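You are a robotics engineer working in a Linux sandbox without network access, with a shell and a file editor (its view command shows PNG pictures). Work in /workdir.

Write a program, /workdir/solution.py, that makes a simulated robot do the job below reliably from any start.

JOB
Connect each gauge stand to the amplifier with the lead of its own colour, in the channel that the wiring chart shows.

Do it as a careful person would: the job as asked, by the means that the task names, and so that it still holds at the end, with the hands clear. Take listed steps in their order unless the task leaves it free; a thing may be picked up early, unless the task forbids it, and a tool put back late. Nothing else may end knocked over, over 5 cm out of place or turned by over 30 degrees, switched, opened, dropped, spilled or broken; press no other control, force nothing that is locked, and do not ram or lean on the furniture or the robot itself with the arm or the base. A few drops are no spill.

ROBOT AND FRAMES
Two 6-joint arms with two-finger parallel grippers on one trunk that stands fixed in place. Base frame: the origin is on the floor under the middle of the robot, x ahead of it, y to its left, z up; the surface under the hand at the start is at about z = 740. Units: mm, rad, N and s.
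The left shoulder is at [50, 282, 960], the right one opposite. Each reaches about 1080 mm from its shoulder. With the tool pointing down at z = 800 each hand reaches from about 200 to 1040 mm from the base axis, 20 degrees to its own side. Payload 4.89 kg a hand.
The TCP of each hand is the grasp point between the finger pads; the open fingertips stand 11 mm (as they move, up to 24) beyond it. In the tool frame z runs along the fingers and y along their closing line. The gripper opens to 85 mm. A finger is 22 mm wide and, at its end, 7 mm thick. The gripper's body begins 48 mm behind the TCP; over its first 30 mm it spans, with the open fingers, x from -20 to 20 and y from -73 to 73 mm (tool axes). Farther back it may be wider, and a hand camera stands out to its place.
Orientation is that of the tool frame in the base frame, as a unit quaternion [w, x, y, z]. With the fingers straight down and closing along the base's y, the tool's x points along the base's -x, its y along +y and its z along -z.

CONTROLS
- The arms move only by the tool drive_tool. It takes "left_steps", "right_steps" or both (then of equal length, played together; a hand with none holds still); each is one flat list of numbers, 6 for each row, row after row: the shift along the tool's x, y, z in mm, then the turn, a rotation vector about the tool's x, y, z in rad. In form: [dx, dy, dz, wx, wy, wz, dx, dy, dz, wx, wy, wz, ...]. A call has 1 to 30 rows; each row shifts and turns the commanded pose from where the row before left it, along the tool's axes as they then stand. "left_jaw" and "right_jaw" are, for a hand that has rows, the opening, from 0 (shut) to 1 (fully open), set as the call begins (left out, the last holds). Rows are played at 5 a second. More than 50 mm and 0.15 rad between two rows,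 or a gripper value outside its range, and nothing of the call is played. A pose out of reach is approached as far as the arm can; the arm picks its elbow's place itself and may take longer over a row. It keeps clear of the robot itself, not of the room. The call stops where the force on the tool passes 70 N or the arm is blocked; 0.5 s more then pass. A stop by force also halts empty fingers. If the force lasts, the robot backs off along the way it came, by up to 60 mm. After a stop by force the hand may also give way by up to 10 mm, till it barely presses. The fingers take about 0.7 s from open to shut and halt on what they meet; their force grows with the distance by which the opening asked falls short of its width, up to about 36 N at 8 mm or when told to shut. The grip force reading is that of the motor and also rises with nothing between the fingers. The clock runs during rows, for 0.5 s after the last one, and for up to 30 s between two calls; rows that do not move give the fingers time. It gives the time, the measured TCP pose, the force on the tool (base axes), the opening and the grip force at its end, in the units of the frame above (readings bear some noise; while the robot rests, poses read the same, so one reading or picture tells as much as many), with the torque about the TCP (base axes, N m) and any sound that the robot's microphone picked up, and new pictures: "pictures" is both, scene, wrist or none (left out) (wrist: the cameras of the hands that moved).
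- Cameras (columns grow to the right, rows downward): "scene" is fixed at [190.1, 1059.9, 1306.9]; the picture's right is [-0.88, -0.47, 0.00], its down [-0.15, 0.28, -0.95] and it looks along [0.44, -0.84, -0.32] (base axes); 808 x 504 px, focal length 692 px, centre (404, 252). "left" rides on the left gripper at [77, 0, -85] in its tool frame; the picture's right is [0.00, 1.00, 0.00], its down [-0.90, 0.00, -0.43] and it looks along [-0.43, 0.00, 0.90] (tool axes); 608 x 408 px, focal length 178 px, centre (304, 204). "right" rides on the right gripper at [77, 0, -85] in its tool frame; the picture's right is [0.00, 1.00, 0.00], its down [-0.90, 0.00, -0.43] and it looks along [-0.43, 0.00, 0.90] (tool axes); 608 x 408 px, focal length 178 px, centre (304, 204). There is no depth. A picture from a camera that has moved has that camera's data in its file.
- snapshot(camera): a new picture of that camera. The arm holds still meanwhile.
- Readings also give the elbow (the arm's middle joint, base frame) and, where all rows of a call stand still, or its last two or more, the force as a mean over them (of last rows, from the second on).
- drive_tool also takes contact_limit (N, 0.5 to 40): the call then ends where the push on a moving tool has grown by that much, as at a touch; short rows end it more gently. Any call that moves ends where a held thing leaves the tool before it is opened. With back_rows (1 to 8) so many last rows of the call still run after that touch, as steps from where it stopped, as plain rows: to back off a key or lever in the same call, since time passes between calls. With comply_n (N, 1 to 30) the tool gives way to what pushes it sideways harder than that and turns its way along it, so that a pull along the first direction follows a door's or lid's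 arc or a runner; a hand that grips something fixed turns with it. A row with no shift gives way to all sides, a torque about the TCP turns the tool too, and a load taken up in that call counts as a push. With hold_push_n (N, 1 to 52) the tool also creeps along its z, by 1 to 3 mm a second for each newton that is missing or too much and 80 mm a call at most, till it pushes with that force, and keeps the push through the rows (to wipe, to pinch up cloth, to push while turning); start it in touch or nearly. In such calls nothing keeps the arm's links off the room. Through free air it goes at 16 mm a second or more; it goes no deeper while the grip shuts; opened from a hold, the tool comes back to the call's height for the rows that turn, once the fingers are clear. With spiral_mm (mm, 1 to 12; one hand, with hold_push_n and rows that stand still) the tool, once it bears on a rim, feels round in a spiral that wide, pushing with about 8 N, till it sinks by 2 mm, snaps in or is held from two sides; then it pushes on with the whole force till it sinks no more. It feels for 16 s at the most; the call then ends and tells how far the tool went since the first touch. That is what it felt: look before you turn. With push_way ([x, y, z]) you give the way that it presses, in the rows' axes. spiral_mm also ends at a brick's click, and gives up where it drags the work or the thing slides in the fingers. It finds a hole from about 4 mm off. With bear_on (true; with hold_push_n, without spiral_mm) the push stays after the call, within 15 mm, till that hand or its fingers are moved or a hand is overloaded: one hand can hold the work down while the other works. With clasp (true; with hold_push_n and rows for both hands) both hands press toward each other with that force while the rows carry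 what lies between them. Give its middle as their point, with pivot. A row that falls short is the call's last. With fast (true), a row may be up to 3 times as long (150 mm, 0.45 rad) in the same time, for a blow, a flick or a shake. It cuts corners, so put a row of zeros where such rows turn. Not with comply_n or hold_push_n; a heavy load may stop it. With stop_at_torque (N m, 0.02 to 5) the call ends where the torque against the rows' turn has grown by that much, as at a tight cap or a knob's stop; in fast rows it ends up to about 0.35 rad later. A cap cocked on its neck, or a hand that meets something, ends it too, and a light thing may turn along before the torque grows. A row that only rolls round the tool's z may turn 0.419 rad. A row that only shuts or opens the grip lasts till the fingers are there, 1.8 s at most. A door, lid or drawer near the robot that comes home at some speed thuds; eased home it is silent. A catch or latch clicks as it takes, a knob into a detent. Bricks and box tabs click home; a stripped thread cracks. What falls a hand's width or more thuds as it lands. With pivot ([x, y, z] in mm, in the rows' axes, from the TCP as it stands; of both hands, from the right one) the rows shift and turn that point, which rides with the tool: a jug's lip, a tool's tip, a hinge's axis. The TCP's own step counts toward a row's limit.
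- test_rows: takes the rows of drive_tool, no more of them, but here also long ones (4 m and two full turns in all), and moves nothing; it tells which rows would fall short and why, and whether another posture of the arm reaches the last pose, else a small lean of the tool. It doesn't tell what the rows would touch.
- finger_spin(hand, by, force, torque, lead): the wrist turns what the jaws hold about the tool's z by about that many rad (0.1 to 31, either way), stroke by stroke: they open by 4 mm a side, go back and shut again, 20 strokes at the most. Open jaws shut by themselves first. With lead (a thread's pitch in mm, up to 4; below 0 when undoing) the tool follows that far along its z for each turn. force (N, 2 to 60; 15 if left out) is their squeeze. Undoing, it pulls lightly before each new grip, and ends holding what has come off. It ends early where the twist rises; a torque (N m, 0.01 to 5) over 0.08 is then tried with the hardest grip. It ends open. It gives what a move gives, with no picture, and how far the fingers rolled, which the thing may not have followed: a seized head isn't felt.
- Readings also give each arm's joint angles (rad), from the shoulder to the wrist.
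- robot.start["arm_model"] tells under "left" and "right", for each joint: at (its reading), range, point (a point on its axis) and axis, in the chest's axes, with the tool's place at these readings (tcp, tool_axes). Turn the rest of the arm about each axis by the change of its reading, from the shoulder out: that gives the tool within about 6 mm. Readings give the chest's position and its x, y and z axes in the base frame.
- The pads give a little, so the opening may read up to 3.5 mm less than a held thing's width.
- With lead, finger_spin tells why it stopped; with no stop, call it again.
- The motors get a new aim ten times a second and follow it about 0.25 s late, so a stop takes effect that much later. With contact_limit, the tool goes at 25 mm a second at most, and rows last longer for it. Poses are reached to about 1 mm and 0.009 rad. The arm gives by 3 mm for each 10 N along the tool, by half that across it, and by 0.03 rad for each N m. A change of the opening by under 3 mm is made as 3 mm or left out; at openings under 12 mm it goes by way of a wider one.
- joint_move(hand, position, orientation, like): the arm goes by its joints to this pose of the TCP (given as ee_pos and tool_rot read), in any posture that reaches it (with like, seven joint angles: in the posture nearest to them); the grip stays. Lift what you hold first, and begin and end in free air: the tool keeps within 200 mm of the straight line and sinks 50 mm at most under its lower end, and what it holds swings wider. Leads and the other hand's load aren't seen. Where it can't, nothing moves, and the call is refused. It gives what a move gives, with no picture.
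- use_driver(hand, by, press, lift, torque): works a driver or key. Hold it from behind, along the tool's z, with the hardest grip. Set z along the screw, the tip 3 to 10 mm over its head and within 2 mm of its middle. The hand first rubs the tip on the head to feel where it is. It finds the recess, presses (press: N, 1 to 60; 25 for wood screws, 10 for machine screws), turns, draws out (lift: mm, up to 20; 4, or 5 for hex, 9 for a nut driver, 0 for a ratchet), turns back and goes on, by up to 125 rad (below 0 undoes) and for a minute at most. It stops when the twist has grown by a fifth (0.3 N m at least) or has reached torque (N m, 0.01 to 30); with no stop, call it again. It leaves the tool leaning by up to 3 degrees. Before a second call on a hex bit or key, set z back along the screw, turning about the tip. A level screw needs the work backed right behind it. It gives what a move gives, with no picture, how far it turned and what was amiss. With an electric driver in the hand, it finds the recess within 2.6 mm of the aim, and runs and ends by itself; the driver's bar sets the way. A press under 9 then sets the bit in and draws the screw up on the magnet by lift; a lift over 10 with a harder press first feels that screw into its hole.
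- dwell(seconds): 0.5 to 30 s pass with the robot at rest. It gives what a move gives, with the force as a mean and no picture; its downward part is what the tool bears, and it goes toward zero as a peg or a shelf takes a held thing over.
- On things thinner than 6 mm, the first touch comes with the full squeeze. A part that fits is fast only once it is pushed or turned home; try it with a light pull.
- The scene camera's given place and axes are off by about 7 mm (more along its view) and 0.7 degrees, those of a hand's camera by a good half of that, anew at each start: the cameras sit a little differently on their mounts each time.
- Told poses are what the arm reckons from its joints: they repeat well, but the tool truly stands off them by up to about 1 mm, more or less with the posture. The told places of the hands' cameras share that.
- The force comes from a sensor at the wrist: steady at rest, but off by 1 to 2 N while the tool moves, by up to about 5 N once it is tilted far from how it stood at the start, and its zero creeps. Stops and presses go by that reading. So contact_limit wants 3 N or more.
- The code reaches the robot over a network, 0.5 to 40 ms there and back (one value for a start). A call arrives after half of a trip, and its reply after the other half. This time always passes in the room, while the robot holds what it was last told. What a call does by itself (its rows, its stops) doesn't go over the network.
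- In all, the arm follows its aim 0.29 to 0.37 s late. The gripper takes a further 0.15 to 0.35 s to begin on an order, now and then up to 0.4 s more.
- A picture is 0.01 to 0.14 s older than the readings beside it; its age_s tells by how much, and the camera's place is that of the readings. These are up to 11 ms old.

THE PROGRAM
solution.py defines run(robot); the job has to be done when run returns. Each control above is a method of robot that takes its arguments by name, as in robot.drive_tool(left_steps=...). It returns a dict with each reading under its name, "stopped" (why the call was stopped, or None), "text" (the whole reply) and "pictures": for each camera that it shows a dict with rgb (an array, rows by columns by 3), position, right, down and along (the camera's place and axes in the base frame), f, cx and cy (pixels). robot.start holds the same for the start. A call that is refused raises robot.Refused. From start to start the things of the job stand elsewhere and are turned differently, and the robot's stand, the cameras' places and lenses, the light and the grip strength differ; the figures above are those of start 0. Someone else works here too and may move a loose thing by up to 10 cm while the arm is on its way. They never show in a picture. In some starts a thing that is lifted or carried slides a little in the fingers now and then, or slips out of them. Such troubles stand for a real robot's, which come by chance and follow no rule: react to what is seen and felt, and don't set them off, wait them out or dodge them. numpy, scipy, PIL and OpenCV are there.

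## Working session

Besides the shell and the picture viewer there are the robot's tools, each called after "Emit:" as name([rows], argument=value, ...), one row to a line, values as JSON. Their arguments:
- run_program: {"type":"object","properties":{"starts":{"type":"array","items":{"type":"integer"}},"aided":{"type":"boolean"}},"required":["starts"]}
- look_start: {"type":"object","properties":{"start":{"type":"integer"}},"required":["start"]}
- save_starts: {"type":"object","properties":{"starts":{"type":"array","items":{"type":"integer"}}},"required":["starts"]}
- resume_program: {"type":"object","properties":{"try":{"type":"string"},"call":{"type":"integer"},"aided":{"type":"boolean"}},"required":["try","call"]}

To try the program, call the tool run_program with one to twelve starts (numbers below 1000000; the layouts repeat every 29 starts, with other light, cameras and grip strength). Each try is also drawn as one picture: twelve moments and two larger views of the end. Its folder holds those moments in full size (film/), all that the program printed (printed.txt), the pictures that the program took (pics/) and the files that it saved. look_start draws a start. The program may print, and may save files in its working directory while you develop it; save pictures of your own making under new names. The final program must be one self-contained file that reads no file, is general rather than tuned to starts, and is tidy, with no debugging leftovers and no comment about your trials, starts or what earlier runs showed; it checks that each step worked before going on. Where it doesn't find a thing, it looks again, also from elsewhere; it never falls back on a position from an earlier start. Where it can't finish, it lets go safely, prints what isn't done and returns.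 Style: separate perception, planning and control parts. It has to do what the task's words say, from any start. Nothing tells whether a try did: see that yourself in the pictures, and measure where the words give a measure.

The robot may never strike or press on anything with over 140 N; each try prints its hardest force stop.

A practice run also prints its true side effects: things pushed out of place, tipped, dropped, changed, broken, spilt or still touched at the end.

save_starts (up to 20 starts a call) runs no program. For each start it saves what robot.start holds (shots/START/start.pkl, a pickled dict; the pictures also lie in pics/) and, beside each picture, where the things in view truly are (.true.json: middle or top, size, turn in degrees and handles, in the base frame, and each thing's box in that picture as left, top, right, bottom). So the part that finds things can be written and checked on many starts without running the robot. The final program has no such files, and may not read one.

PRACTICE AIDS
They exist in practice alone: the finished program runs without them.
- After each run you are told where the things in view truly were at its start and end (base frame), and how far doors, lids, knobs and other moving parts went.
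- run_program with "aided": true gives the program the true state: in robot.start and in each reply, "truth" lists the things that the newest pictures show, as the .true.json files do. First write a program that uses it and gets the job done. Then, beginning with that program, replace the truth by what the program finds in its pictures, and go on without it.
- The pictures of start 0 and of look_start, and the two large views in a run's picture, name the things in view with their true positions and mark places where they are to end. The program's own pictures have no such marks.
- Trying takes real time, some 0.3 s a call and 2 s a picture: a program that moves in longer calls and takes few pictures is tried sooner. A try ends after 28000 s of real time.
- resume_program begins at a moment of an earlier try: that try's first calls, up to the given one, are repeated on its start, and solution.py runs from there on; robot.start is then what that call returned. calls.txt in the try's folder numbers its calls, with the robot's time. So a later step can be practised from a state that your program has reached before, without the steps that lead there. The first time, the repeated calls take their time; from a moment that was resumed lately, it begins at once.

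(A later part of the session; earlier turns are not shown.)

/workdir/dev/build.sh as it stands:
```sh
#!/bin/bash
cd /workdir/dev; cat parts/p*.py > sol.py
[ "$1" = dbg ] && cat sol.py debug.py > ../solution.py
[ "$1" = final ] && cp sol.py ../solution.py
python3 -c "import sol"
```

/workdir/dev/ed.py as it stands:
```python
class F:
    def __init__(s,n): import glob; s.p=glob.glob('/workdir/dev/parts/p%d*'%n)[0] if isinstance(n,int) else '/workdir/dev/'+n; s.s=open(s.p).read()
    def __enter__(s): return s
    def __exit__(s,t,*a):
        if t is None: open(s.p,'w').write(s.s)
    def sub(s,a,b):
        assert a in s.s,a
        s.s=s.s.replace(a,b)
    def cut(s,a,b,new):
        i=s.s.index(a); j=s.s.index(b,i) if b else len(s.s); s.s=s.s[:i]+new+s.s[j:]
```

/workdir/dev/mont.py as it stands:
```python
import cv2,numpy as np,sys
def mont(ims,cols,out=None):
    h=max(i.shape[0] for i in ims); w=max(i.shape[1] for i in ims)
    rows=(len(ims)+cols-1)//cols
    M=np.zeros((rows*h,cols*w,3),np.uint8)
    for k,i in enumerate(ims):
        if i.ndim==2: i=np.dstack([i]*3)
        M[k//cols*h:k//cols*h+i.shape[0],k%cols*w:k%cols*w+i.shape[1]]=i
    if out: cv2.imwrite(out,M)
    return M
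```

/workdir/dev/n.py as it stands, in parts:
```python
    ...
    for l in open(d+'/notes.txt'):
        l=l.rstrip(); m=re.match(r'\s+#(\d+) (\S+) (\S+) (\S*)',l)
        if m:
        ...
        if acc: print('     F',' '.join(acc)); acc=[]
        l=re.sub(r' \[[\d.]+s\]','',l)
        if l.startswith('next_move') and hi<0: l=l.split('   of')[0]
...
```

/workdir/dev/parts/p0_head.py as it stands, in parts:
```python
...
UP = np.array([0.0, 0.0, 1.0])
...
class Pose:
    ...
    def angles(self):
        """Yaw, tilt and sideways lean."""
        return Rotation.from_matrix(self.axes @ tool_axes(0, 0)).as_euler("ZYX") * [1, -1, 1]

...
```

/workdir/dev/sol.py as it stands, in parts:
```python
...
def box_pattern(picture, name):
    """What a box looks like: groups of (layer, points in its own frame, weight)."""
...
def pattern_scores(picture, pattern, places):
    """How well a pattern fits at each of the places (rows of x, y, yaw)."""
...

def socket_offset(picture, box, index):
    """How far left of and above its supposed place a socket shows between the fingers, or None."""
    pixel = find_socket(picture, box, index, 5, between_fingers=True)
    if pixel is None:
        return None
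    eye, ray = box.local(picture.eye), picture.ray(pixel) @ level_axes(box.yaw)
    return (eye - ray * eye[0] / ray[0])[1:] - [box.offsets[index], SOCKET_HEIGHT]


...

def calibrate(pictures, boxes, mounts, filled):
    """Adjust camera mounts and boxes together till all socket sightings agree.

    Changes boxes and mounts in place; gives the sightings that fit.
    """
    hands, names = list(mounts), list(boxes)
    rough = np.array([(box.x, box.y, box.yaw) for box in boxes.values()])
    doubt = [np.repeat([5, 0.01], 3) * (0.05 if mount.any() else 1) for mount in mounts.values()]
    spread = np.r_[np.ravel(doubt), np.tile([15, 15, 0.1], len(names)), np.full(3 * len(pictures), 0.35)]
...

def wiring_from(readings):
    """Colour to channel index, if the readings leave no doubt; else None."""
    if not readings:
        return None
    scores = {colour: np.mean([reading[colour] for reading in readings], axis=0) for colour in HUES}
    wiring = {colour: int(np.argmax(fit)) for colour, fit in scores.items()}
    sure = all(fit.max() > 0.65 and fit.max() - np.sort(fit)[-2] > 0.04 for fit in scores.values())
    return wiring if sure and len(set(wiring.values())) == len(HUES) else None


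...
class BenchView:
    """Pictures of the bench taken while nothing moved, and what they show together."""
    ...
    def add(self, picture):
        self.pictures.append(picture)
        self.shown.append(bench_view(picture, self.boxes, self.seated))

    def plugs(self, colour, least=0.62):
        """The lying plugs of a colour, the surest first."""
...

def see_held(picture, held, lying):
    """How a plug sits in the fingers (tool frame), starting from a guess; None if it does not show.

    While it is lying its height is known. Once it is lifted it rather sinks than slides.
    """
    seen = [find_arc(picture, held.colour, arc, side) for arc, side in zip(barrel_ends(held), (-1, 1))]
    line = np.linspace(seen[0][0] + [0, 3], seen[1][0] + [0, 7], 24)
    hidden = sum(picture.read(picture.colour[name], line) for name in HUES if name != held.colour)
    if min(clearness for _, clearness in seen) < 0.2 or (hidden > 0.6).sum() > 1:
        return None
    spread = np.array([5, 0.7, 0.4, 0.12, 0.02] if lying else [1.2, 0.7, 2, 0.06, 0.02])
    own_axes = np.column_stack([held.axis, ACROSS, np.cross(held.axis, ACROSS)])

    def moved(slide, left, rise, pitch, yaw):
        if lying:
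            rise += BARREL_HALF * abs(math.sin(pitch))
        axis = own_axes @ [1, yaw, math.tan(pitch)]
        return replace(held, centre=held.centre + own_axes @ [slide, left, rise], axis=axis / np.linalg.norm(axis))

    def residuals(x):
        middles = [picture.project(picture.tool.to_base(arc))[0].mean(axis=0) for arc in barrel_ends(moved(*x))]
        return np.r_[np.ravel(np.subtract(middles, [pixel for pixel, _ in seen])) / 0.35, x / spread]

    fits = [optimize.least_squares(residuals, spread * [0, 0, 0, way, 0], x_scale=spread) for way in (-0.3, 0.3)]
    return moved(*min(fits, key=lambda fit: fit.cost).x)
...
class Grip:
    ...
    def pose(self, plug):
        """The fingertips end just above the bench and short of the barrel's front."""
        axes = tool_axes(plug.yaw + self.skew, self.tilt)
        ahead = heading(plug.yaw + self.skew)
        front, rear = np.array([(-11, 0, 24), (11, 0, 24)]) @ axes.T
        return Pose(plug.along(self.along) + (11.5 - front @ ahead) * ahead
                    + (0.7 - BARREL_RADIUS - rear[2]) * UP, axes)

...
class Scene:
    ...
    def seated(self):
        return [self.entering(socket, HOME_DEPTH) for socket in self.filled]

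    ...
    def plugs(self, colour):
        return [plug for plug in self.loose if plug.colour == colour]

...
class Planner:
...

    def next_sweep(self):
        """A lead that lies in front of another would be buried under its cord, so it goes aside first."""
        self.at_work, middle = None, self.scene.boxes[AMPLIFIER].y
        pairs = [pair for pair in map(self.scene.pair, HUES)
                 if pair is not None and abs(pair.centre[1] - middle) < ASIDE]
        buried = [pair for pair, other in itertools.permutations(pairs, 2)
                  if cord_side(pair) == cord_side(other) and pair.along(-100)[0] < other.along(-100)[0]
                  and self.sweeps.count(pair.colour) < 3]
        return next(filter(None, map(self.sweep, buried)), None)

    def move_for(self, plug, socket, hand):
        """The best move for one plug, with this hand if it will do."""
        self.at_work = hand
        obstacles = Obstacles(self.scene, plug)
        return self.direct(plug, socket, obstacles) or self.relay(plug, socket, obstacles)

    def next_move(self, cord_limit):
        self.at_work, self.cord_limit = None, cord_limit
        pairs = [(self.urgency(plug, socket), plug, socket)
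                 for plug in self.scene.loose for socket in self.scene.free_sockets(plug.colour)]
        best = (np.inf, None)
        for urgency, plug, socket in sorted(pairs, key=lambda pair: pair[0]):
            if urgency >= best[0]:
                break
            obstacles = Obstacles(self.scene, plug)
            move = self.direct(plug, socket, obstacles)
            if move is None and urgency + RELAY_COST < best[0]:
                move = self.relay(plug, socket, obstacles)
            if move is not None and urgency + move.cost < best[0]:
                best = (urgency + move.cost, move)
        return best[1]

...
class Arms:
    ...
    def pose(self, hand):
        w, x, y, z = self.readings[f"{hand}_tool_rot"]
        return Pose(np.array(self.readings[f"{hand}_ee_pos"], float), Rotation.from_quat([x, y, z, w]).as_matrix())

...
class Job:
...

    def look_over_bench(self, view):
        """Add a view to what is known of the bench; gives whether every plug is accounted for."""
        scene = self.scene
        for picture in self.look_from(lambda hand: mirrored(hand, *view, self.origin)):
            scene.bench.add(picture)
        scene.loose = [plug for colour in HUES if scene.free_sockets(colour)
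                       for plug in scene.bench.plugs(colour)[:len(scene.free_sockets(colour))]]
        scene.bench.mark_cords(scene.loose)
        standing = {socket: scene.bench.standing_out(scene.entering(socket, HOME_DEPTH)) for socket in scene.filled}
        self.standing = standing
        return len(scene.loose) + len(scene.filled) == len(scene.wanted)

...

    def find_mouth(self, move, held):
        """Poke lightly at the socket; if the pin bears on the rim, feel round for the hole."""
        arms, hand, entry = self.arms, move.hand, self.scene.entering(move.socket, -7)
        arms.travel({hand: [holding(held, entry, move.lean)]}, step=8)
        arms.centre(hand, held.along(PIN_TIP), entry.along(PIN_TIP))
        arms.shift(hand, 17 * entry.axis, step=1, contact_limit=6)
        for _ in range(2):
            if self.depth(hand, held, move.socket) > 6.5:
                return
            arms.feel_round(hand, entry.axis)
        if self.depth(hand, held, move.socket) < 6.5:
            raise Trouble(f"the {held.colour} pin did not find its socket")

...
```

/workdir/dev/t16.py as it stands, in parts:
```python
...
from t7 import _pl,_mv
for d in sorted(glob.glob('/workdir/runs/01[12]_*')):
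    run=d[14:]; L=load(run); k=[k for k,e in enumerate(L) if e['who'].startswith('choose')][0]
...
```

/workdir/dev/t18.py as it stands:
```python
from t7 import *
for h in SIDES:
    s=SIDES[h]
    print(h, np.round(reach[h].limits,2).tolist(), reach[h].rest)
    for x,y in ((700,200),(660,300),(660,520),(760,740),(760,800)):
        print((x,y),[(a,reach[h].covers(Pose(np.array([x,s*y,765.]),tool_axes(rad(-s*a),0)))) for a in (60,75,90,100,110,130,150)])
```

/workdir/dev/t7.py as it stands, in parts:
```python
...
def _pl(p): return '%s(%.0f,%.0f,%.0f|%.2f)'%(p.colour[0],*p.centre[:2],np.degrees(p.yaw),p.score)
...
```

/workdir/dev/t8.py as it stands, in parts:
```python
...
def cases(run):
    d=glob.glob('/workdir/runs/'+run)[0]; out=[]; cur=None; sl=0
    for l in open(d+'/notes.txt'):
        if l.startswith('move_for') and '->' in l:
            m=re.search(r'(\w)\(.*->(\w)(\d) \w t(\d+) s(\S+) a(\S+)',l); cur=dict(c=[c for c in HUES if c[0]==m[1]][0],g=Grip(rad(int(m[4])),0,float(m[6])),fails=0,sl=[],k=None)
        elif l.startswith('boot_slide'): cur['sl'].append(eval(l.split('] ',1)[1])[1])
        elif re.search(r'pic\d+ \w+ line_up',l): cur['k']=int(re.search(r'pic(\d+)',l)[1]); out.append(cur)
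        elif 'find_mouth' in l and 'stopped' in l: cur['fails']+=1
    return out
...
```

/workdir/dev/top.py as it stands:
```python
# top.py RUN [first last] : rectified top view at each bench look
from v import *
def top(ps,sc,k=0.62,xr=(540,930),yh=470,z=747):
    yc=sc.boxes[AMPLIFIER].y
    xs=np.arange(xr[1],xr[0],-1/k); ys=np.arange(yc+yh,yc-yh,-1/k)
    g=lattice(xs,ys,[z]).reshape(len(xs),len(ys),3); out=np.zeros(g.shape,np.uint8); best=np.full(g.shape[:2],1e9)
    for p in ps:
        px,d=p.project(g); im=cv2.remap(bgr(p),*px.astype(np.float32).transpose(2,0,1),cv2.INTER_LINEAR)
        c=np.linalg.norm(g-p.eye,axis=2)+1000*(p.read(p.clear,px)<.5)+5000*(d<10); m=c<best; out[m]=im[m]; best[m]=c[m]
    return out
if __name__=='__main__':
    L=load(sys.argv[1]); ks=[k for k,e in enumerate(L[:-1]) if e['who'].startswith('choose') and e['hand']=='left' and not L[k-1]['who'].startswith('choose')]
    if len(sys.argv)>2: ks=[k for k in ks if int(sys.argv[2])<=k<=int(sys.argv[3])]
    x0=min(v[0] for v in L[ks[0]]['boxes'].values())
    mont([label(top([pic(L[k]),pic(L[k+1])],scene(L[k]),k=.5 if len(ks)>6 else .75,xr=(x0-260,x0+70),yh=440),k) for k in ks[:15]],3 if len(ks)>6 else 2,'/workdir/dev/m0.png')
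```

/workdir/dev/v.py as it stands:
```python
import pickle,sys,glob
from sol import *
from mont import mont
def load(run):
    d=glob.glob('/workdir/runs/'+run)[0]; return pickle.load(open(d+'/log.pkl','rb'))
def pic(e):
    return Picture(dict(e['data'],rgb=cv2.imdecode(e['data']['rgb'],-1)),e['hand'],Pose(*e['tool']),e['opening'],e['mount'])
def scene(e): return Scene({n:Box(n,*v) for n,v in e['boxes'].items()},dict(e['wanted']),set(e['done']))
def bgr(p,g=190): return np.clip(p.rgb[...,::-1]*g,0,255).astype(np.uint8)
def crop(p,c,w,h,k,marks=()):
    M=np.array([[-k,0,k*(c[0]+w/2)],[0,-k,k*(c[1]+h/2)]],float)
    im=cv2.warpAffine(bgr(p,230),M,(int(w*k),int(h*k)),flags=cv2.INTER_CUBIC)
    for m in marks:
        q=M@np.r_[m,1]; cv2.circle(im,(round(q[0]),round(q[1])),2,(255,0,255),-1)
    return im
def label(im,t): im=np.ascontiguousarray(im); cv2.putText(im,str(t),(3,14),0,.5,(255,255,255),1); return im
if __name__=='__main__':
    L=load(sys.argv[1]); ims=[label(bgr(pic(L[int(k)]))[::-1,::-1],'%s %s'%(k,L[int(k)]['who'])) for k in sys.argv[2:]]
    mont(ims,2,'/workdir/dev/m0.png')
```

```bash
cd /workdir/dev; python3 - <<'E'
from ed import F
with F(5) as f:
    f.sub("joints[6] -= pose.angles[0]","joints[6] += (pose.angles[0] - self.tool.angles[0]) * (self.axes[6] @ UP)")
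    f.sub("        return best[1]\n\n\n\n    def press","        return best[1]\n\n    def press")
E
./build.sh; python3 t18.py | cut -c1-150; python3 t16.py
```

```text
left [[-2.97, 2.97], [-1.66, 1.95], [0.0, 0.0], [0.4, 2.86], [-1.15, 4.76], [-2.97, 2.97], [-2.93, 2.93]] [0.07714 0.08238 0.      1.76662 1.84935 1.5
(700, 200) [(60, True), (75, True), (90, True), (100, True), (110, True), (130, True), (150, True)]
(660, 300) [(60, True), (75, True), (90, True), (100, True), (110, True), (130, True), (150, True)]
(660, 520) [(60, True), (75, True), (90, True), (100, True), (110, True), (130, True), (150, False)]
(760, 740) [(60, True), (75, True), (90, True), (100, True), (110, True), (130, True), (150, False)]
(760, 800) [(60, True), (75, True), (90, True), (100, True), (110, True), (130, True), (150, False)]
right [[-2.97, 2.97], [-1.66, 1.95], [0.0, 0.0], [0.4, 2.86], [-1.15, 4.76], [-2.97, 2.97], [-2.93, 2.93]] [0.03665 0.2707  0.      1.56556 1.83609 1.
(700, 200) [(60, True), (75, True), (90, True), (100, True), (110, True), (130, True), (150, True)]
(660, 300) [(60, True), (75, True), (90, True), (100, True), (110, True), (130, True), (150, True)]
(660, 520) [(60, True), (75, True), (90, True), (100, True), (110, True), (130, True), (150, False)]
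(760, 740) [(60, True), (75, True), (90, True), (100, True), (110, True), (130, True), (150, False)]
(760, 800) [(60, True), (75, True), (90, True), (100, True), (110, True), (130, True), (150, False)]
011_start0 620.0 55
     b(802,77,-113|0.90)->b1 L t13 s15 a0 o35 c34     g(776,-103,88|0.95)->g1 R t20 s0 a0 o29 c0     y(694,512,-100|0.00)->a1 L t20 s0 a0 o29 c0 lean14 press l True     r(694,-414,100|0.00)->a2 R t20 s0 a0 o29 c0 press l True  [('r', True), ('r', True)]
011_start16 672.0 47
     g(846,-59,85|0.99)->g1 R t35 s-25 a0 o40 c56     b(840,141,-85|0.99)->b1 L t28 s34 a0 o46 c57     y(746,510,-100|0.00)->a1 L t20 s0 a0 o29 c0 press l True     r(746,-410,100|0.00)->a2 R t20 s0 a0 o29 c0 press l True  [('r', True), ('r', True)]
012_start1 570.0 -49
     g(786,-224,101|0.92)->g1 R t20 s-165 a7 o35 c163 RELAYg(724,-300,101|0.00)     b(797,127,-86|0.85)->b1 L t28 s15 a0 o35 c28     y(644,414,-100|0.00)->a1 L t20 s0 a0 o29 c0 press l True     r(644,-508,100|0.00)->a2 R t20 s0 a0 o29 c0 press l True  [('r', True), ('r', True)]
012_start10 572.0 -104
     g(755,-248,86|0.99)->g1 R t35 s-25 a0 o40 c56 lean14     b(745,-34,-101|0.94)->b1 R t28 s165 a0 o35 c161 RELAYb(676,40,-101|0.00)     y(646,360,-100|0.00)->a1 L t20 s0 a0 o29 c0 press l True     r(646,-562,100|0.00)->a2 R t20 s0 a0 o29 c0 press l True  [('r', True), ('r', True)]
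012_start16 672.0 46
     g(846,-59,84|0.99)->g1 R t35 s-25 a0 o40 c56     b(840,141,-85|0.97)->b1 L t28 s34 a0 o46 c57     y(746,508,-100|0.00)->a1 L t20 s0 a0 o29 c0 press l True     r(746,-412,100|0.00)->a2 R t20 s0 a0 o29 c0 press l True  [('r', True), ('r', True)]
012_start3 622.0 -39
     g(818,-123,98|0.87)->g1 R t20 s-25 a0 o33 c52     b(814,42,-85|0.79)->b1 L t20 s0 a0 o29 c0     y(696,412,-100|0.00)->a1 L t20 s0 a0 o29 c0 press l True     r(696,-512,100|0.00)->a2 R t20 s0 a0 o29 c0 press l True  [('r', True), ('r', True)]
012_start5 572.0 50
     g(777,-121,94|1.03)->g1 R t20 s0 a0 o29 c0     b(786,252,-60|0.88)->b1 L t20 s0 a0 o29 c0     y(646,512,-100|0.00)->a1 L t20 s0 a0 o29 c0 press l True     r(646,-412,100|0.00)->a2 R t20 s0 a0 o29 c0 press l True  [('r', True), ('r', True)]
012_start6 622.0 -99
     g(833,-134,119|0.95)->g1 R t20 s-180 a0 o29 c133 RELAYg(772,-200,89|0.00)     b(816,-11,-122|0.95)->b1 L t13 s15 a0 o35 c34     y(696,358,-100|0.00)->a1 L t20 s0 a0 o29 c0 press l True     r(696,-558,100|0.00)->a2 R t20 s0 a0 o29 c0 press l True  [('r', True), ('r', True)]
012_start7 622.0 -108
     g(807,-189,84|0.99)->g1 R t28 s-15 a-6 o35 c35     b(786,-71,-88|0.94)->b1 L t28 s15 a0 o35 c28     y(696,360,-100|0.00)->a1 L t20 s0 a0 o29 c0 press l True     r(696,-560,100|0.00)->a2 R t20 s0 a0 o29 c0 press l True  [('r', True), ('r', True)]
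012_start9 620.0 53
     b(792,81,-99|0.94)->b1 L t20 s15 a0 o35 c22     g(793,-89,100|0.88)->g1 L t20 s-180 a0 o29 c133 RELAYg(724,-140,100|0.00)     y(694,514,-100|0.00)->a1 L t20 s0 a0 o29 c0 press l True     r(694,-410,100|0.00)->a2 R t20 s0 a0 o29 c0 press l True  [('r', True), ('r', True)]
```

```bash
cd /workdir/dev; cat > s.py <<'E'
# s.py RUNGLOB : one line per attempt
import sys,re,glob
inf=float('inf')
for d in sorted(glob.glob('/workdir/runs/'+sys.argv[1])):
    print('==',d[14:]); cur=''; call=0; pic=''; F=[]; first=''; dep=None; last=''
    def flush():
        global cur,F
        endpush()
        if cur: print(cur)
        cur=''
    def endpush():
        global cur,F
        if F: cur+=' F%.0f/d%s'%(max(F),dep)
        F=[]
    for l in open(d+'/notes.txt'):
        l=l.rstrip(); m=re.match(r'\s+#(\d+) (\S+) (\S+) (\S*)',l)
        if m:
            call=int(m[1])
            if m[2].startswith('pic'): pic=m[2][3:]
            elif m[4].endswith('/push'): F.append(-float(re.search(r'F\[([^,]*)',l)[1]))
            else:
                endpush()
                if m[4].endswith('find_mouth') and 'stopped' in l: cur+=' !%s'%('')
            if 'snap' in l: cur+=' SNAP'
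            if 'thud' in l: cur+=' THUD#%d'%call
            continue
        if re.match(r'\s+d-?[\d.]+$',l): dep=l.strip()[1:]; continue
        l=re.sub(r' \[[\d.]+s\]','',l); w=l.split(' ',1)
        if w[0]=='next_move':
            if 'None' in l[:22] and 'lim3' in l: continue
            flush(); cur='#%d p%s '%(call,pic)+re.sub(r'\|[\d.]+|lim3 | t20| s0| a0| o\d+| c\d+','',w[1].split('   of')[0]); first=re.sub(r'\|[\d.]+| c\d+','',w[1].split('   of')[0].split('>')[-1])
        elif w[0]=='next_sweep':
            if w[1]!='None': flush(); cur='#%d p%s sweep %s'%(call,pic,re.sub(r'\|[\d.]+','',eval(w[1])[0]))
        elif w[0]=='move_for':
            t=re.sub(r'\|[\d.]+| c\d+','',w[1].split('>')[-1])
            if t.split('RELAY')[0]!=first.split('RELAY')[0]: cur+=' => '+t; first=t
        elif w[0]=='see_held':
            v=eval(w[1])
            if v is None or abs(v[0])>2.5 or abs(v[3])>3: cur+=' held%s'%(v and '(%.0f,%.0f°)'%(v[0],v[3]))
        elif w[0]=='socket_offset':
            v=eval(w[1])
            if v is None or max(map(abs,v))>1: cur+=' off%s'%v
        elif w[0]=='look_over_bench':
            ok,st=eval(re.sub(r'np.float64','',w[1])); bad={k:(None if v is None else round(v) if v<inf else v) for k,v in st.items() if v is None or abs(v)>2.5}
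            endpush(); s=('' if ok else ' ?')+(' st'+str(bad).replace("'",'').replace(' ','') if bad and '-t' in sys.argv else ''); cur+=s
        elif w[0]=='press': endpush(); cur+=' press'+('B' if '[' in l else '')
        elif w[0]=='variant': cur+=' V'+w[1]
        elif w[0]=='TROUBLE': endpush(); cur+=' [#%d %s]'%(call,w[1][:60].replace('the ',''))
        elif w[0]=='survey':
            flush()
            if '-s' in sys.argv: print('survey',l[7:].replace("'",'').replace(', ',','))
        elif w[0] not in('calibrate','wiring_from'): cur+=' {%s}'%l[:100]
    flush()
E
python3 - <<'E'
from ed import F
with F('top.py') as f:
    f.cut("if __name__","",'''def looks(L): return [k for k,e in enumerate(L[:-1]) if e['who'].startswith('look_over') and e['hand']=='left' and not L[k-1]['who'].startswith('look_over')]
def view(L,k,kk,yh=640):
    x0=min(v[0] for v in L[k]['boxes'].values()); return top([pic(L[k]),pic(L[k+1])],scene(L[k]),k=kk,xr=(x0-270,x0+50),yh=yh)
if __name__=='__main__':
    if sys.argv[1]=='-n':   # top.py -n N RUNGLOB
        ims=[]
        for d in sorted(glob.glob('/workdir/runs/'+sys.argv[3])):
            L=load(d[14:]); ks=looks(L)
            for n in map(int,sys.argv[2].split(',')):
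                if n<len(ks): ims.append(label(view(L,ks[n],.55),'%s %d'%(d[14:],ks[n])))
        mont(ims,2,'/workdir/dev/m0.png'); sys.exit()
    L=load(sys.argv[1]); ks=looks(L)
    if len(sys.argv)>2: ks=[k for k in ks if int(sys.argv[2])<=k<=int(sys.argv[3])]
    mont([label(view(L,k,.55),k) for k in ks[:14]],2,'/workdir/dev/m0.png')
''')
E
./build.sh dbg
```

```text
(no output)
```

Emit:
run_program(starts=[0,16,8], aided=true)

```text
start 0: the program ran to its end; ended at 758 s after 356 calls; force stops 0; side effects: none; picture: runs/013_start0/film.png
truly, at the start (base frame, mm): red lead middle [670.0, -226.0, 743.0]; red plug middle [657.0, -70.0, 747.0], turned 3.0 degrees; red plug middle [699.0, -72.0, 747.0], turned 3.0 degrees; blue lead middle [808.0, 224.0, 743.0]; blue plug middle [760.0, 82.0, 747.0], turned -19.0 degrees; blue plug middle [798.0, 67.0, 747.0], turned 157.0 degrees; yellow lead middle [706.0, 235.0, 743.0]; yellow plug middle [660.0, 86.0, 747.0], turned 164.0 degrees; yellow plug middle [702.0, 80.0, 747.0], turned -5.0 degrees; green lead middle [751.0, -245.0, 743.0]; green plug middle [735.0, -90.0, 747.0], turned 5.0 degrees; green plug middle [777.0, -92.0, 747.0], turned 175.0 degrees; gauge stand middle [925.0, -141.0, 834.0], turned -109.0 degrees; gauge stand middle [961.0, -271.0, 834.0], turned -101.0 degrees; gauge stand middle [889.0, 234.0, 834.0], turned -94.0 degrees; gauge stand middle [907.0, 361.0, 834.0], turned -93.0 degrees
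truly, at the end (base frame, mm): red lead middle [737.0, 227.0, 768.0]; red plug middle [866.0, 82.0, 785.0], turned 41.0 degrees; red plug middle [843.0, 365.0, 785.0], turned 83.0 degrees; blue lead middle [763.0, 155.0, 762.0]; blue plug middle [844.0, -16.0, 785.0], turned -100.0 degrees; blue plug middle [826.0, 238.0, 785.0], turned -93.0 degrees; yellow lead middle [751.0, 25.0, 764.0]; yellow plug middle [876.0, 131.0, 785.0], turned -103.0 degrees; green lead middle [749.0, -105.0, 761.0]; green plug middle [854.0, 33.0, 785.0], turned -93.0 degrees; green plug middle [898.0, -258.0, 785.0], turned 76.0 degrees
All four stands are connected.

start 16: the program ran to its end; ended at 735 s after 342 calls; force stops 0; side effects: none; picture: runs/013_start16/film.png
truly, at the start (base frame, mm): red lead middle [729.0, -155.0, 743.0]; red plug middle [725.0, 1.0, 747.0], turned -1.0 degrees; red plug middle [767.0, -3.0, 747.0], turned 0.0 degrees; blue lead middle [809.0, 285.0, 743.0]; blue plug middle [799.0, 130.0, 747.0], turned 10.0 degrees; blue plug middle [841.0, 133.0, 747.0], turned -178.0 degrees; yellow lead middle [706.0, 318.0, 743.0]; yellow plug middle [705.0, 162.0, 747.0], turned -179.0 degrees; yellow plug middle [747.0, 168.0, 747.0], turned 12.0 degrees; green lead middle [813.0, -201.0, 743.0]; green plug middle [804.0, -46.0, 747.0], turned 2.0 degrees; green plug middle [846.0, -49.0, 747.0], turned 173.0 degrees; gauge stand middle [929.0, 224.0, 834.0], turned -79.0 degrees; gauge stand middle [964.0, 349.0, 834.0], turned -99.0 degrees; gauge amplifier middle [932.0, 48.0, 776.0], turned -89.0 degrees
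truly, at the end (base frame, mm): red lead middle [773.0, 224.0, 766.0]; red plug middle [869.0, 72.0, 785.0], turned -81.0 degrees; red plug middle [901.0, 359.0, 785.0], turned 78.0 degrees; blue lead middle [729.0, 84.0, 757.0]; blue plug middle [869.0, -28.0, 785.0], turned -105.0 degrees; blue plug middle [868.0, 212.0, 785.0], turned -81.0 degrees; yellow lead middle [754.0, -6.0, 766.0]; yellow plug middle [867.0, 122.0, 785.0], turned 100.0 degrees; yellow plug middle [877.0, -129.0, 785.0], turned 90.0 degrees; green lead middle [758.0, -114.0, 759.0]; green plug middle [869.0, 22.0, 785.0], turned -86.0 degrees; green plug middle [918.0, -233.0, 785.0], turned -95.0 degrees
All four stands are connected.

start 8: the program ran to its end; ended at 676 s after 360 calls; force stops 0; side effects: none; picture: runs/013_start8/film.png
truly, at the start (base frame, mm): red lead middle [621.0, -274.0, 743.0]; red plug middle [601.0, -120.0, 747.0], turned 5.0 degrees; red plug middle [643.0, -120.0, 747.0], turned 6.0 degrees; blue lead middle [648.0, 186.0, 743.0]; blue plug middle [711.0, 44.0, 747.0], turned 39.0 degrees; blue plug middle [747.0, 66.0, 747.0], turned -150.0 degrees; yellow lead middle [744.0, 67.0, 745.0]; yellow plug middle [707.0, -81.0, 747.0], turned 170.0 degrees; yellow plug middle [749.0, -86.0, 747.0], turned 161.0 degrees; green lead middle [679.0, -376.0, 743.0]; green plug middle [684.0, -220.0, 747.0], turned -3.0 degrees; green plug middle [725.0, -227.0, 747.0], turned 168.0 degrees; gauge stand middle [816.0, -296.0, 834.0], turned -99.0 degrees; gauge stand middle [832.0, -409.0, 834.0], turned -99.0 degrees; gauge stand middle [822.0, 196.0, 834.0], turned -100.0 degrees; gauge stand middle [877.0, 77.0, 834.0], turned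 -87.0 degrees
truly, at the end (base frame, mm): red lead middle [670.0, 61.0, 765.0]; red plug middle [798.0, -76.0, 785.0], turned -71.0 degrees; red plug middle [760.0, 207.0, 785.0], turned 77.0 degrees; blue lead middle [672.0, -53.0, 762.0]; blue plug middle [805.0, -176.0, 785.0], turned -90.0 degrees; blue plug middle [814.0, 74.0, 785.0], turned 100.0 degrees; yellow lead middle [639.0, -133.0, 758.0]; yellow plug middle [754.0, -286.0, 785.0], turned 83.0 degrees; yellow plug middle [795.0, -26.0, 785.0], turned -87.0 degrees; green lead middle [651.0, -251.0, 761.0]; green plug middle [802.0, -126.0, 785.0], turned -85.0 degrees; green plug middle [769.0, -399.0, 785.0], turned -97.0 degrees; gauge stand middle [832.0, -409.0, 834.0], turned -99.0 degrees; gauge stand middle [816.0, -296.0, 834.0], turned -99.0 degrees
Trying again: something lies under the fingers.
Trying again: something lies under the fingers.
Trying again: something lies under the fingers.
Trying again: something lies under the fingers.
Trying again: something lies under the fingers.
All four stands are connected.
```

```bash
cd /workdir/dev; python3 s.py '013*' -t; python3 top.py 013_start8
```

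```text
== 013_start0
#21 p13 sweep r(677,-81,88)
#31 p16 sweep y(682,91,-100)
#42 p19 b(802,77,-112)->b1 L t13 s15 SNAP F15/d27.8
#66 p24 b(740,107,-90)->a4 L F14/d20.2 pressB SNAP F24/d28.0
#114 p29 g(776,-102,88)->g1 R F22/d21.3 press SNAP F20/d29.1 st{g1:None}
#154 p34 g(735,-126,74)->a3 R SNAP F18/d29.5 st{g1:None}
#183 p39 y(694,531,-100)->a1 L a33 RELAYy(664,480,-100) => a1 L t20 s0 a0 o29 lean14 V1 F15/d19.7 pressB SNAP F27/d28.3 st{g1:None}
#237 p45 y(765,464,57)->y1 L F18/d20.6 press SNAP F21/d27.9 st{g1:None}
#274 p50 r(692,-433,103)->a2 R a33 RELAYr(700,-360,103) => a2 R t20 s0 a0 o29 V1 F19/d20.4 pressB SNAP F40/d28.8 st{g1:None,y1:3}
#327 p56 r(732,-292,-75)->r1 L SNAP F15/d27.8
== 013_start16
#21 p13 sweep r(745,-10,83)
#31 p16 sweep y(725,174,-84)
#41 p19 g(846,-59,85)->g1 R t35 s-25 SNAP F15/d27.8
#66 p24 g(782,-112,43)->a3 R SNAP F18/d29.2
#98 p29 b(840,141,-86)->b1 L t28 s34 F19/d21.0 press SNAP F40/d19.8
#137 p34 b(796,137,-68)->a4 L F14/d21.8 pressB SNAP F21/d27.1
#187 p39 y(751,544,-101)->a1 L a33 RELAYy(760,480,-101) => a1 L t20 s0 a0 o29 V2 SNAP F11/d29.7
#222 p45 y(801,417,64)->y1 L SNAP F14/d29.6
#252 p50 r(750,-431,102)->a2 R a33 RELAYr(748,-360,102) => a2 R t20 s0 a0 o29 V2 F20/d21.4 pressB SNAP F28/d26.1
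#307 p56 r(800,-258,-64)->r1 L t28 F21/d21.7 press SNAP F25/d28.5
== 013_start8
 ? ?
#27 p17 sweep r(621,-128,90) ? ?
#43 p24 sweep b(725,62,-58) [#48 something lies under fingers]
#53 p27 sweep b(717,61,-62) [#58 something lies under fingers]
#63 p30 sweep b(718,62,-63) [#70 something lies under fingers]
#75 p33 g(724,-236,81)->g1 R s-34 => g1 R t28 s-25 a0 o40 SNAP F12/d26.5
#100 p38 g(666,-271,43)->a3 R ! ! SNAP F15/d29.0
#125 p43 y(750,-81,-96)->a1 L s25 SNAP F12/d27.4
#152 p48 y(707,-71,-94)->y1 R F23/d19.0 press SNAP F41/d19.5 ? ? ?
#194 p57 b(673,24,-73)->b1 L a33 RELAYb(712,40,-73) [#200 something lies under fingers] ? ? ?
#211 p64 b(673,26,-73)->b1 L a38 RELAYb(712,40,-73) [#217 something lies under fingers] ?
#226 p69 b(673,26,-71)->b1 L a-42 RELAYb(712,40,-71) st{a1:3}
#240 p72 b(712,42,-72)->b1 L F21/d23.8 press SNAP F26/d27.5 st{b1:3}
#279 p77 b(654,14,-51)->a4 L SNAP F11/d27.6
#305 p82 r(613,-601,108)->a2 R a33 RELAYr(628,-480,108) => a2 R t20 s0 a0 o29 V0 SNAP F10/d28.1
#333 p88 r(738,-459,-58)->r1 R t28 SNAP F18/d27.6
```

View /workdir/dev/m0.png

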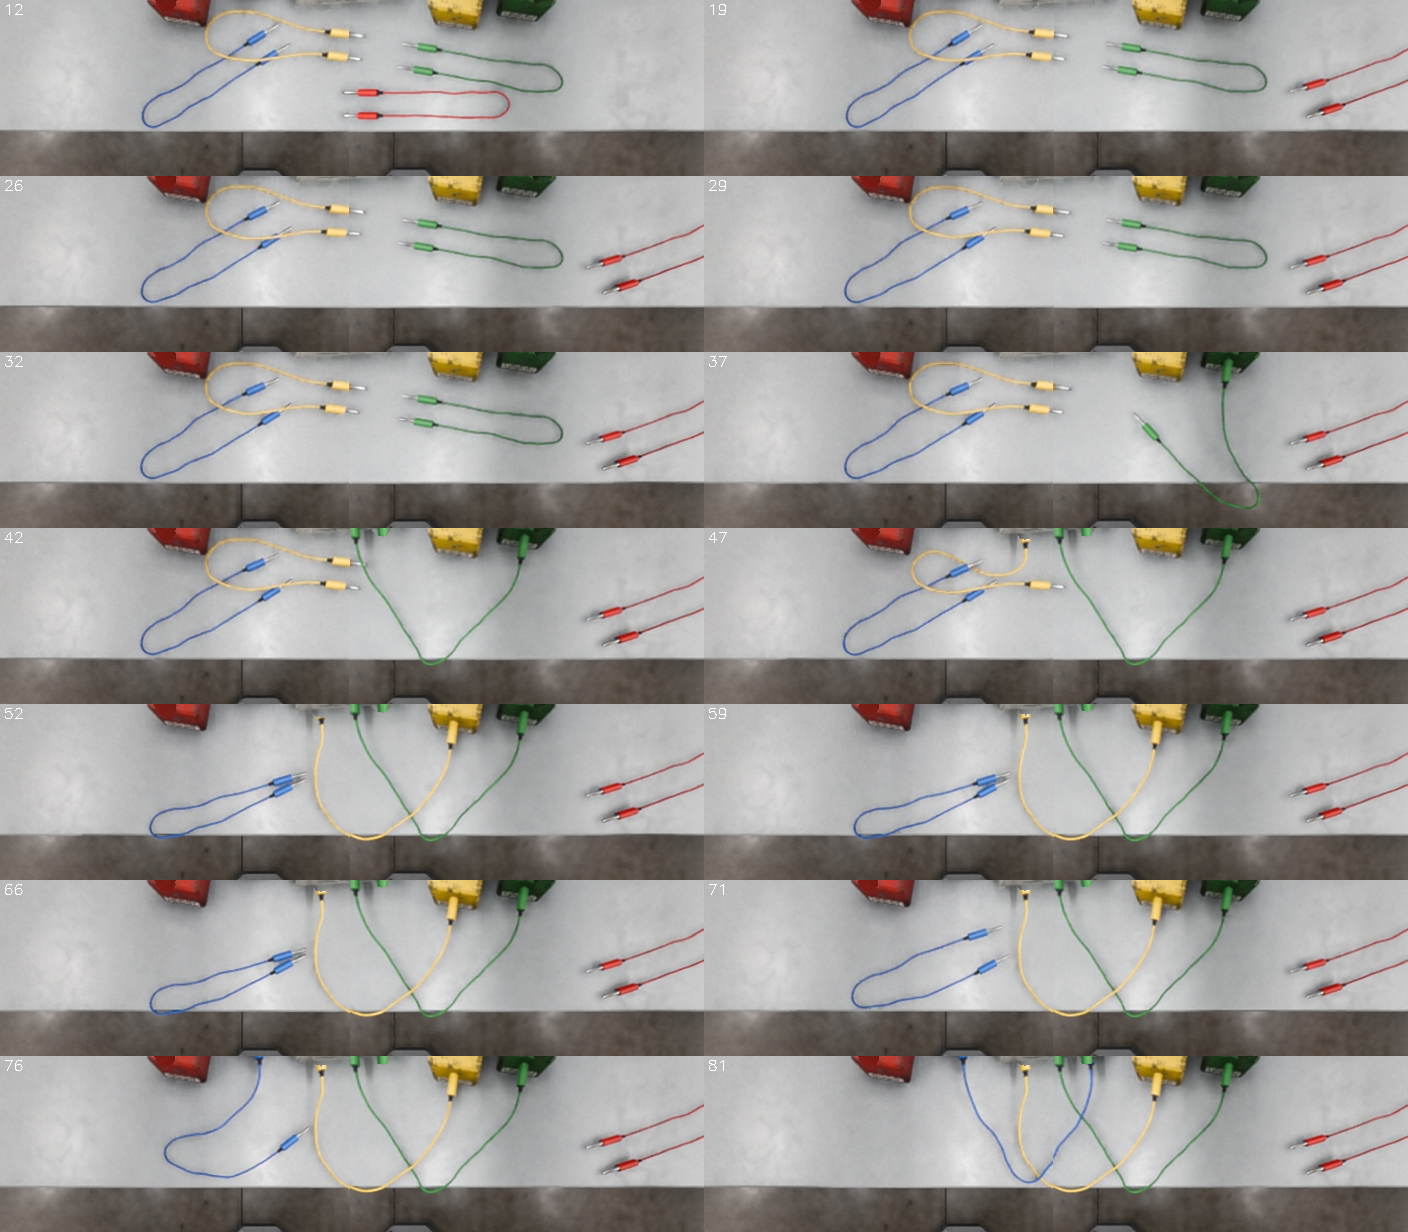

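```bash
cd /workdir/dev; python3 top.py -n 2,6,7,8,9 '013_start[01]*'
```

```text
(no output)
```

View /workdir/dev/m0.png

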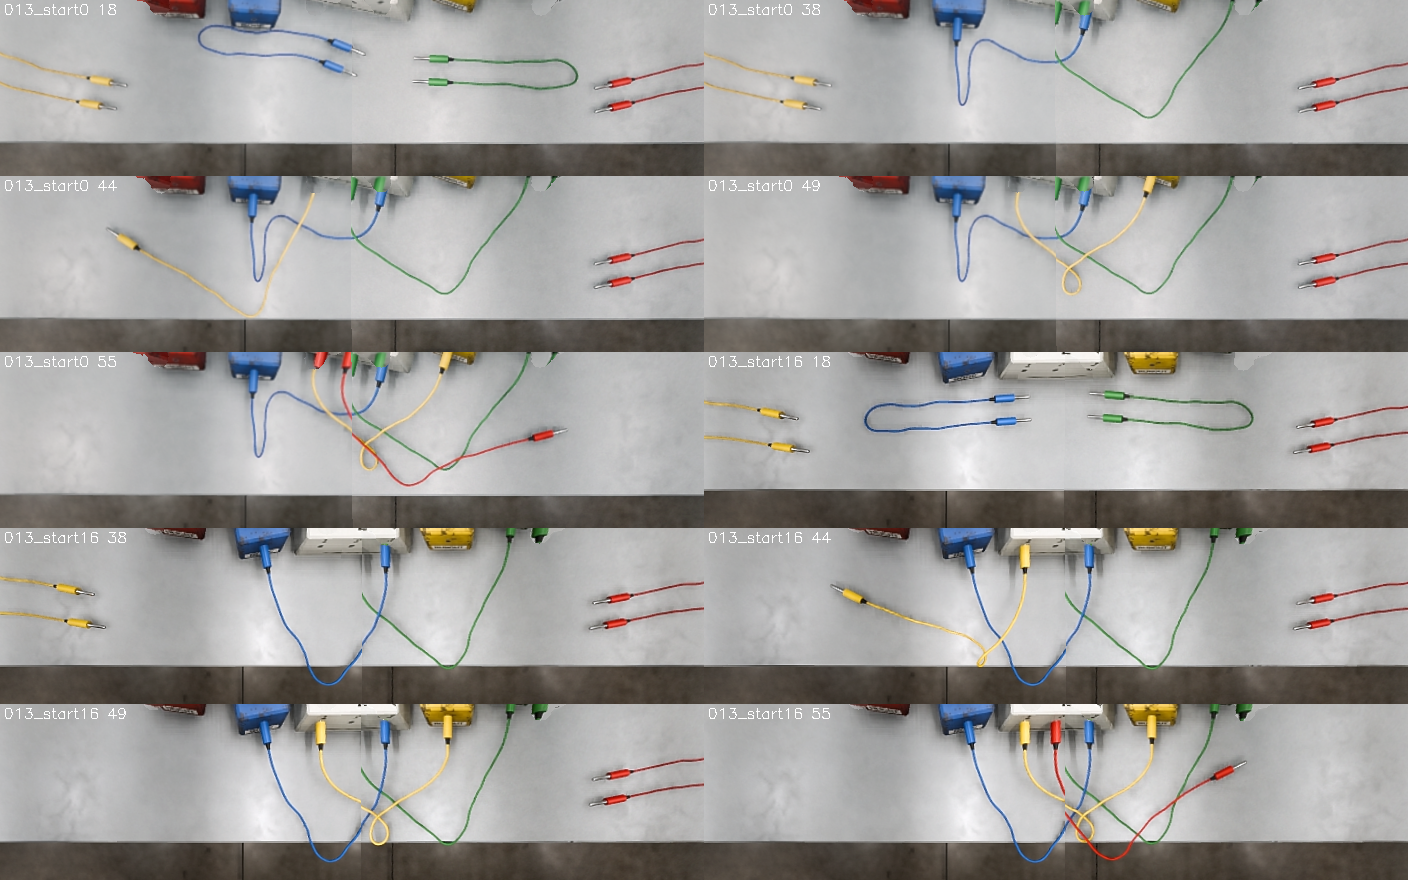

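```bash
cd /workdir/dev; cat > t19.py <<'E'
from v import *
import os
for d in sorted(glob.glob('/workdir/runs/'+sys.argv[1])):
    if not os.path.exists(d+'/log.pkl'): continue
    L=load(d[14:]); out=[]; known={}
    for k,e in enumerate(L):
        for t in e['truth'] or []:
            n=t['name']; p=np.array(t.get('middle') or t.get('top'))
            if 'plug' in n or ('lead' in n and k>14): continue
            old=known.setdefault(n,[])
            if n=='gauge stand':
                if not any(np.linalg.norm(p-o)<6 for o in old):
                    old.append(p)
                    if len(old)>4: out.append((k,e['who'],n,p.round().tolist()))
            else:
                if old and np.linalg.norm(p-old[-1])>6: out.append((k,e['who'],n,(p-old[-1]).round().tolist()))
                old.append(p)
    print(d[14:],out[:6])
E
python3 - <<'E'
from v import *
L=load('013_start0'); print(L[13]['truth'][:2]); print({t['name'] for e in L for t in e['truth']})
E
python3 t19.py '0*'
```

```text
[{'name': 'red lead', 'centre': [670.0, -226.0, 743.0], 'corners': [[655.0, -105.0, 747.0], [653.0, -332.0, 742.0], [681.0, -332.0, 742.0], [697.0, -107.0, 747.0]], 'top_z': 747.0}, {'name': 'red plug', 'centre': [657.0, -70.0, 747.0], 'size': [14.0, 14.0, 74.0], 'yaw': 3.0, 'tilt': 90, 'foot_top_z': [740.0, 754.0]}]
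{'red lead', 'yellow lead', 'gauge stand', 'green lead', 'yellow plug', 'blue lead', 'green plug', 'blue plug', 'red plug', 'gauge amplifier'}Traceback (most recent call last):
  File "/workdir/dev/t19.py", line 7, in <module>
    for t in e['truth'] or []:
             ~^^^^^^^^^
TypeError: tuple indices must be integers or slices, not str
```

```bash
cd /workdir/dev; sed -i "s/t.get('middle') or t.get('top')/t['centre']/; s/    L=load(d\[14:\]); out/    L=load(d[14:])\n    if not isinstance(L[0],dict): continue\n    out/" t19.py; python3 t19.py '0*'
```

```text
010_start0 [(42, 'survey/look_from', 'gauge amplifier', [-21.0, -1.0, 0.0])]
010_start16 [(59, 'survey/look_from', 'gauge amplifier', [-31.0, -9.0, 0.0])]
011_start0 []
011_start16 [(49, 'survey/look_from', 'gauge stand', [951.0, -131.0, 834.0])]
012_start1 []
012_start10 []
012_start16 [(27, 'survey/look_from', 'gauge stand', [935.0, 225.0, 834.0])]
012_start3 []
012_start5 []
012_start6 []
012_start7 []
012_start9 []
013_start0 []
013_start16 []
013_start8 []
```

```bash
cd /workdir/dev; cat > t20.py <<'E'
from t7 import *
from t7 import _pl
L=load('013_start8')
for ks in ([12,13],[19,20],[52,53],[59,60],[66,67]):
    sc=scene(L[ks[0]]); b=BenchView(sc.boxes,sc.seated())
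    for k in ks: b.add(pic(L[k]))
    print(ks,[_pl(p) for p in b.plugs('blue',0.3)],[t['centre'] for t in L[ks[0]]['truth'] if t['name']=='blue plug'])
import top
for run in ('013_start0','013_start16','013_start8'):
    L=load(run)
    for k in top.looks(L)[::3]:
        sc=scene(L[k]); ps=[pic(L[k]),pic(L[k+1])]; s=''
        for n,b in sc.boxes.items():
            pl=np.array([b.x,b.y,b.yaw])+np.array([(0,0,0),(20,0,0),(-20,0,0),(0,20,0),(0,-20,0)])
            v=np.max([pattern_scores(p,box_pattern(p,n),pl) for p in ps],axis=0); s+=' %s %.2f/%.2f'%(n[0],v[0],v[1:].max())
        print(run,k,s)
mont([label(bgr(pic(L[k]))[::-1,::-1],k) for k in (81,82)],2,'m0.png')
E
python3 t20.py
```

```text
[12, 13] ['b(742,74,-59|0.88)', 'b(707,52,-56|0.56)'] [[711.0, 44.0, 747.0], [747.0, 66.0, 747.0]]
[19, 20] ['b(742,74,-58|0.88)', 'b(708,52,-56|0.54)'] [[711.0, 44.0, 747.0], [747.0, 66.0, 747.0]]
[52, 53] ['b(673,26,-73|0.75)', 'b(570,227,-97|0.45)'] [[658.0, 18.0, 747.0], [675.0, 18.0, 747.0]]
[59, 60] ['b(673,26,-73|0.78)', 'b(569,223,-91|0.43)'] [[657.0, 17.0, 747.0], [675.0, 18.0, 747.0]]
[66, 67] ['b(673,26,-71|0.78)', 'b(570,226,-97|0.45)'] [[657.0, 17.0, 747.0], [675.0, 18.0, 747.0]]
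013_start0 12  a 0.40/0.41 r 0.53/0.58 y 0.79/0.58 g 0.62/0.55 b 0.80/0.60
013_start0 23  a 0.40/0.40 r 0.54/0.59 y 0.79/0.58 g 0.62/0.52 b 0.72/0.55
013_start0 38  a 0.39/0.39 r 0.55/0.58 y 0.79/0.58 g 0.62/0.54 b 0.72/0.54
013_start0 55  a 0.39/0.34 r 0.54/0.59 y 0.68/0.58 g 0.63/0.54 b 0.72/0.54
013_start16 12  a 0.66/0.59 r 0.54/0.54 y 0.71/0.58 g 0.70/0.56 b 0.79/0.55
013_start16 23  a 0.63/0.59 r 0.54/0.55 y 0.78/0.57 g 0.63/0.55 b 0.80/0.55
013_start16 38  a 0.63/0.55 r 0.53/0.54 y 0.76/0.57 g 0.62/0.55 b 0.69/0.55
013_start16 55  a 0.62/0.52 r 0.53/0.53 y 0.68/0.57 g 0.64/0.56 b 0.69/0.55
013_start8 12  a 0.40/0.40 r 0.58/0.50 y 0.79/0.55 g 0.62/0.53 b 0.85/0.65
013_start8 29  a 0.37/0.38 r 0.57/0.51 y 0.80/0.55 g 0.61/0.53 b 0.83/0.65
013_start8 42  a 0.40/0.40 r 0.57/0.50 y 0.81/0.55 g 0.54/0.53 b 0.83/0.64
013_start8 59  a 0.40/0.38 r 0.58/0.52 y 0.68/0.56 g 0.54/0.53 b 0.85/0.64
013_start8 76  a 0.39/0.36 r 0.57/0.52 y 0.68/0.55 g 0.55/0.53 b 0.77/0.60
```

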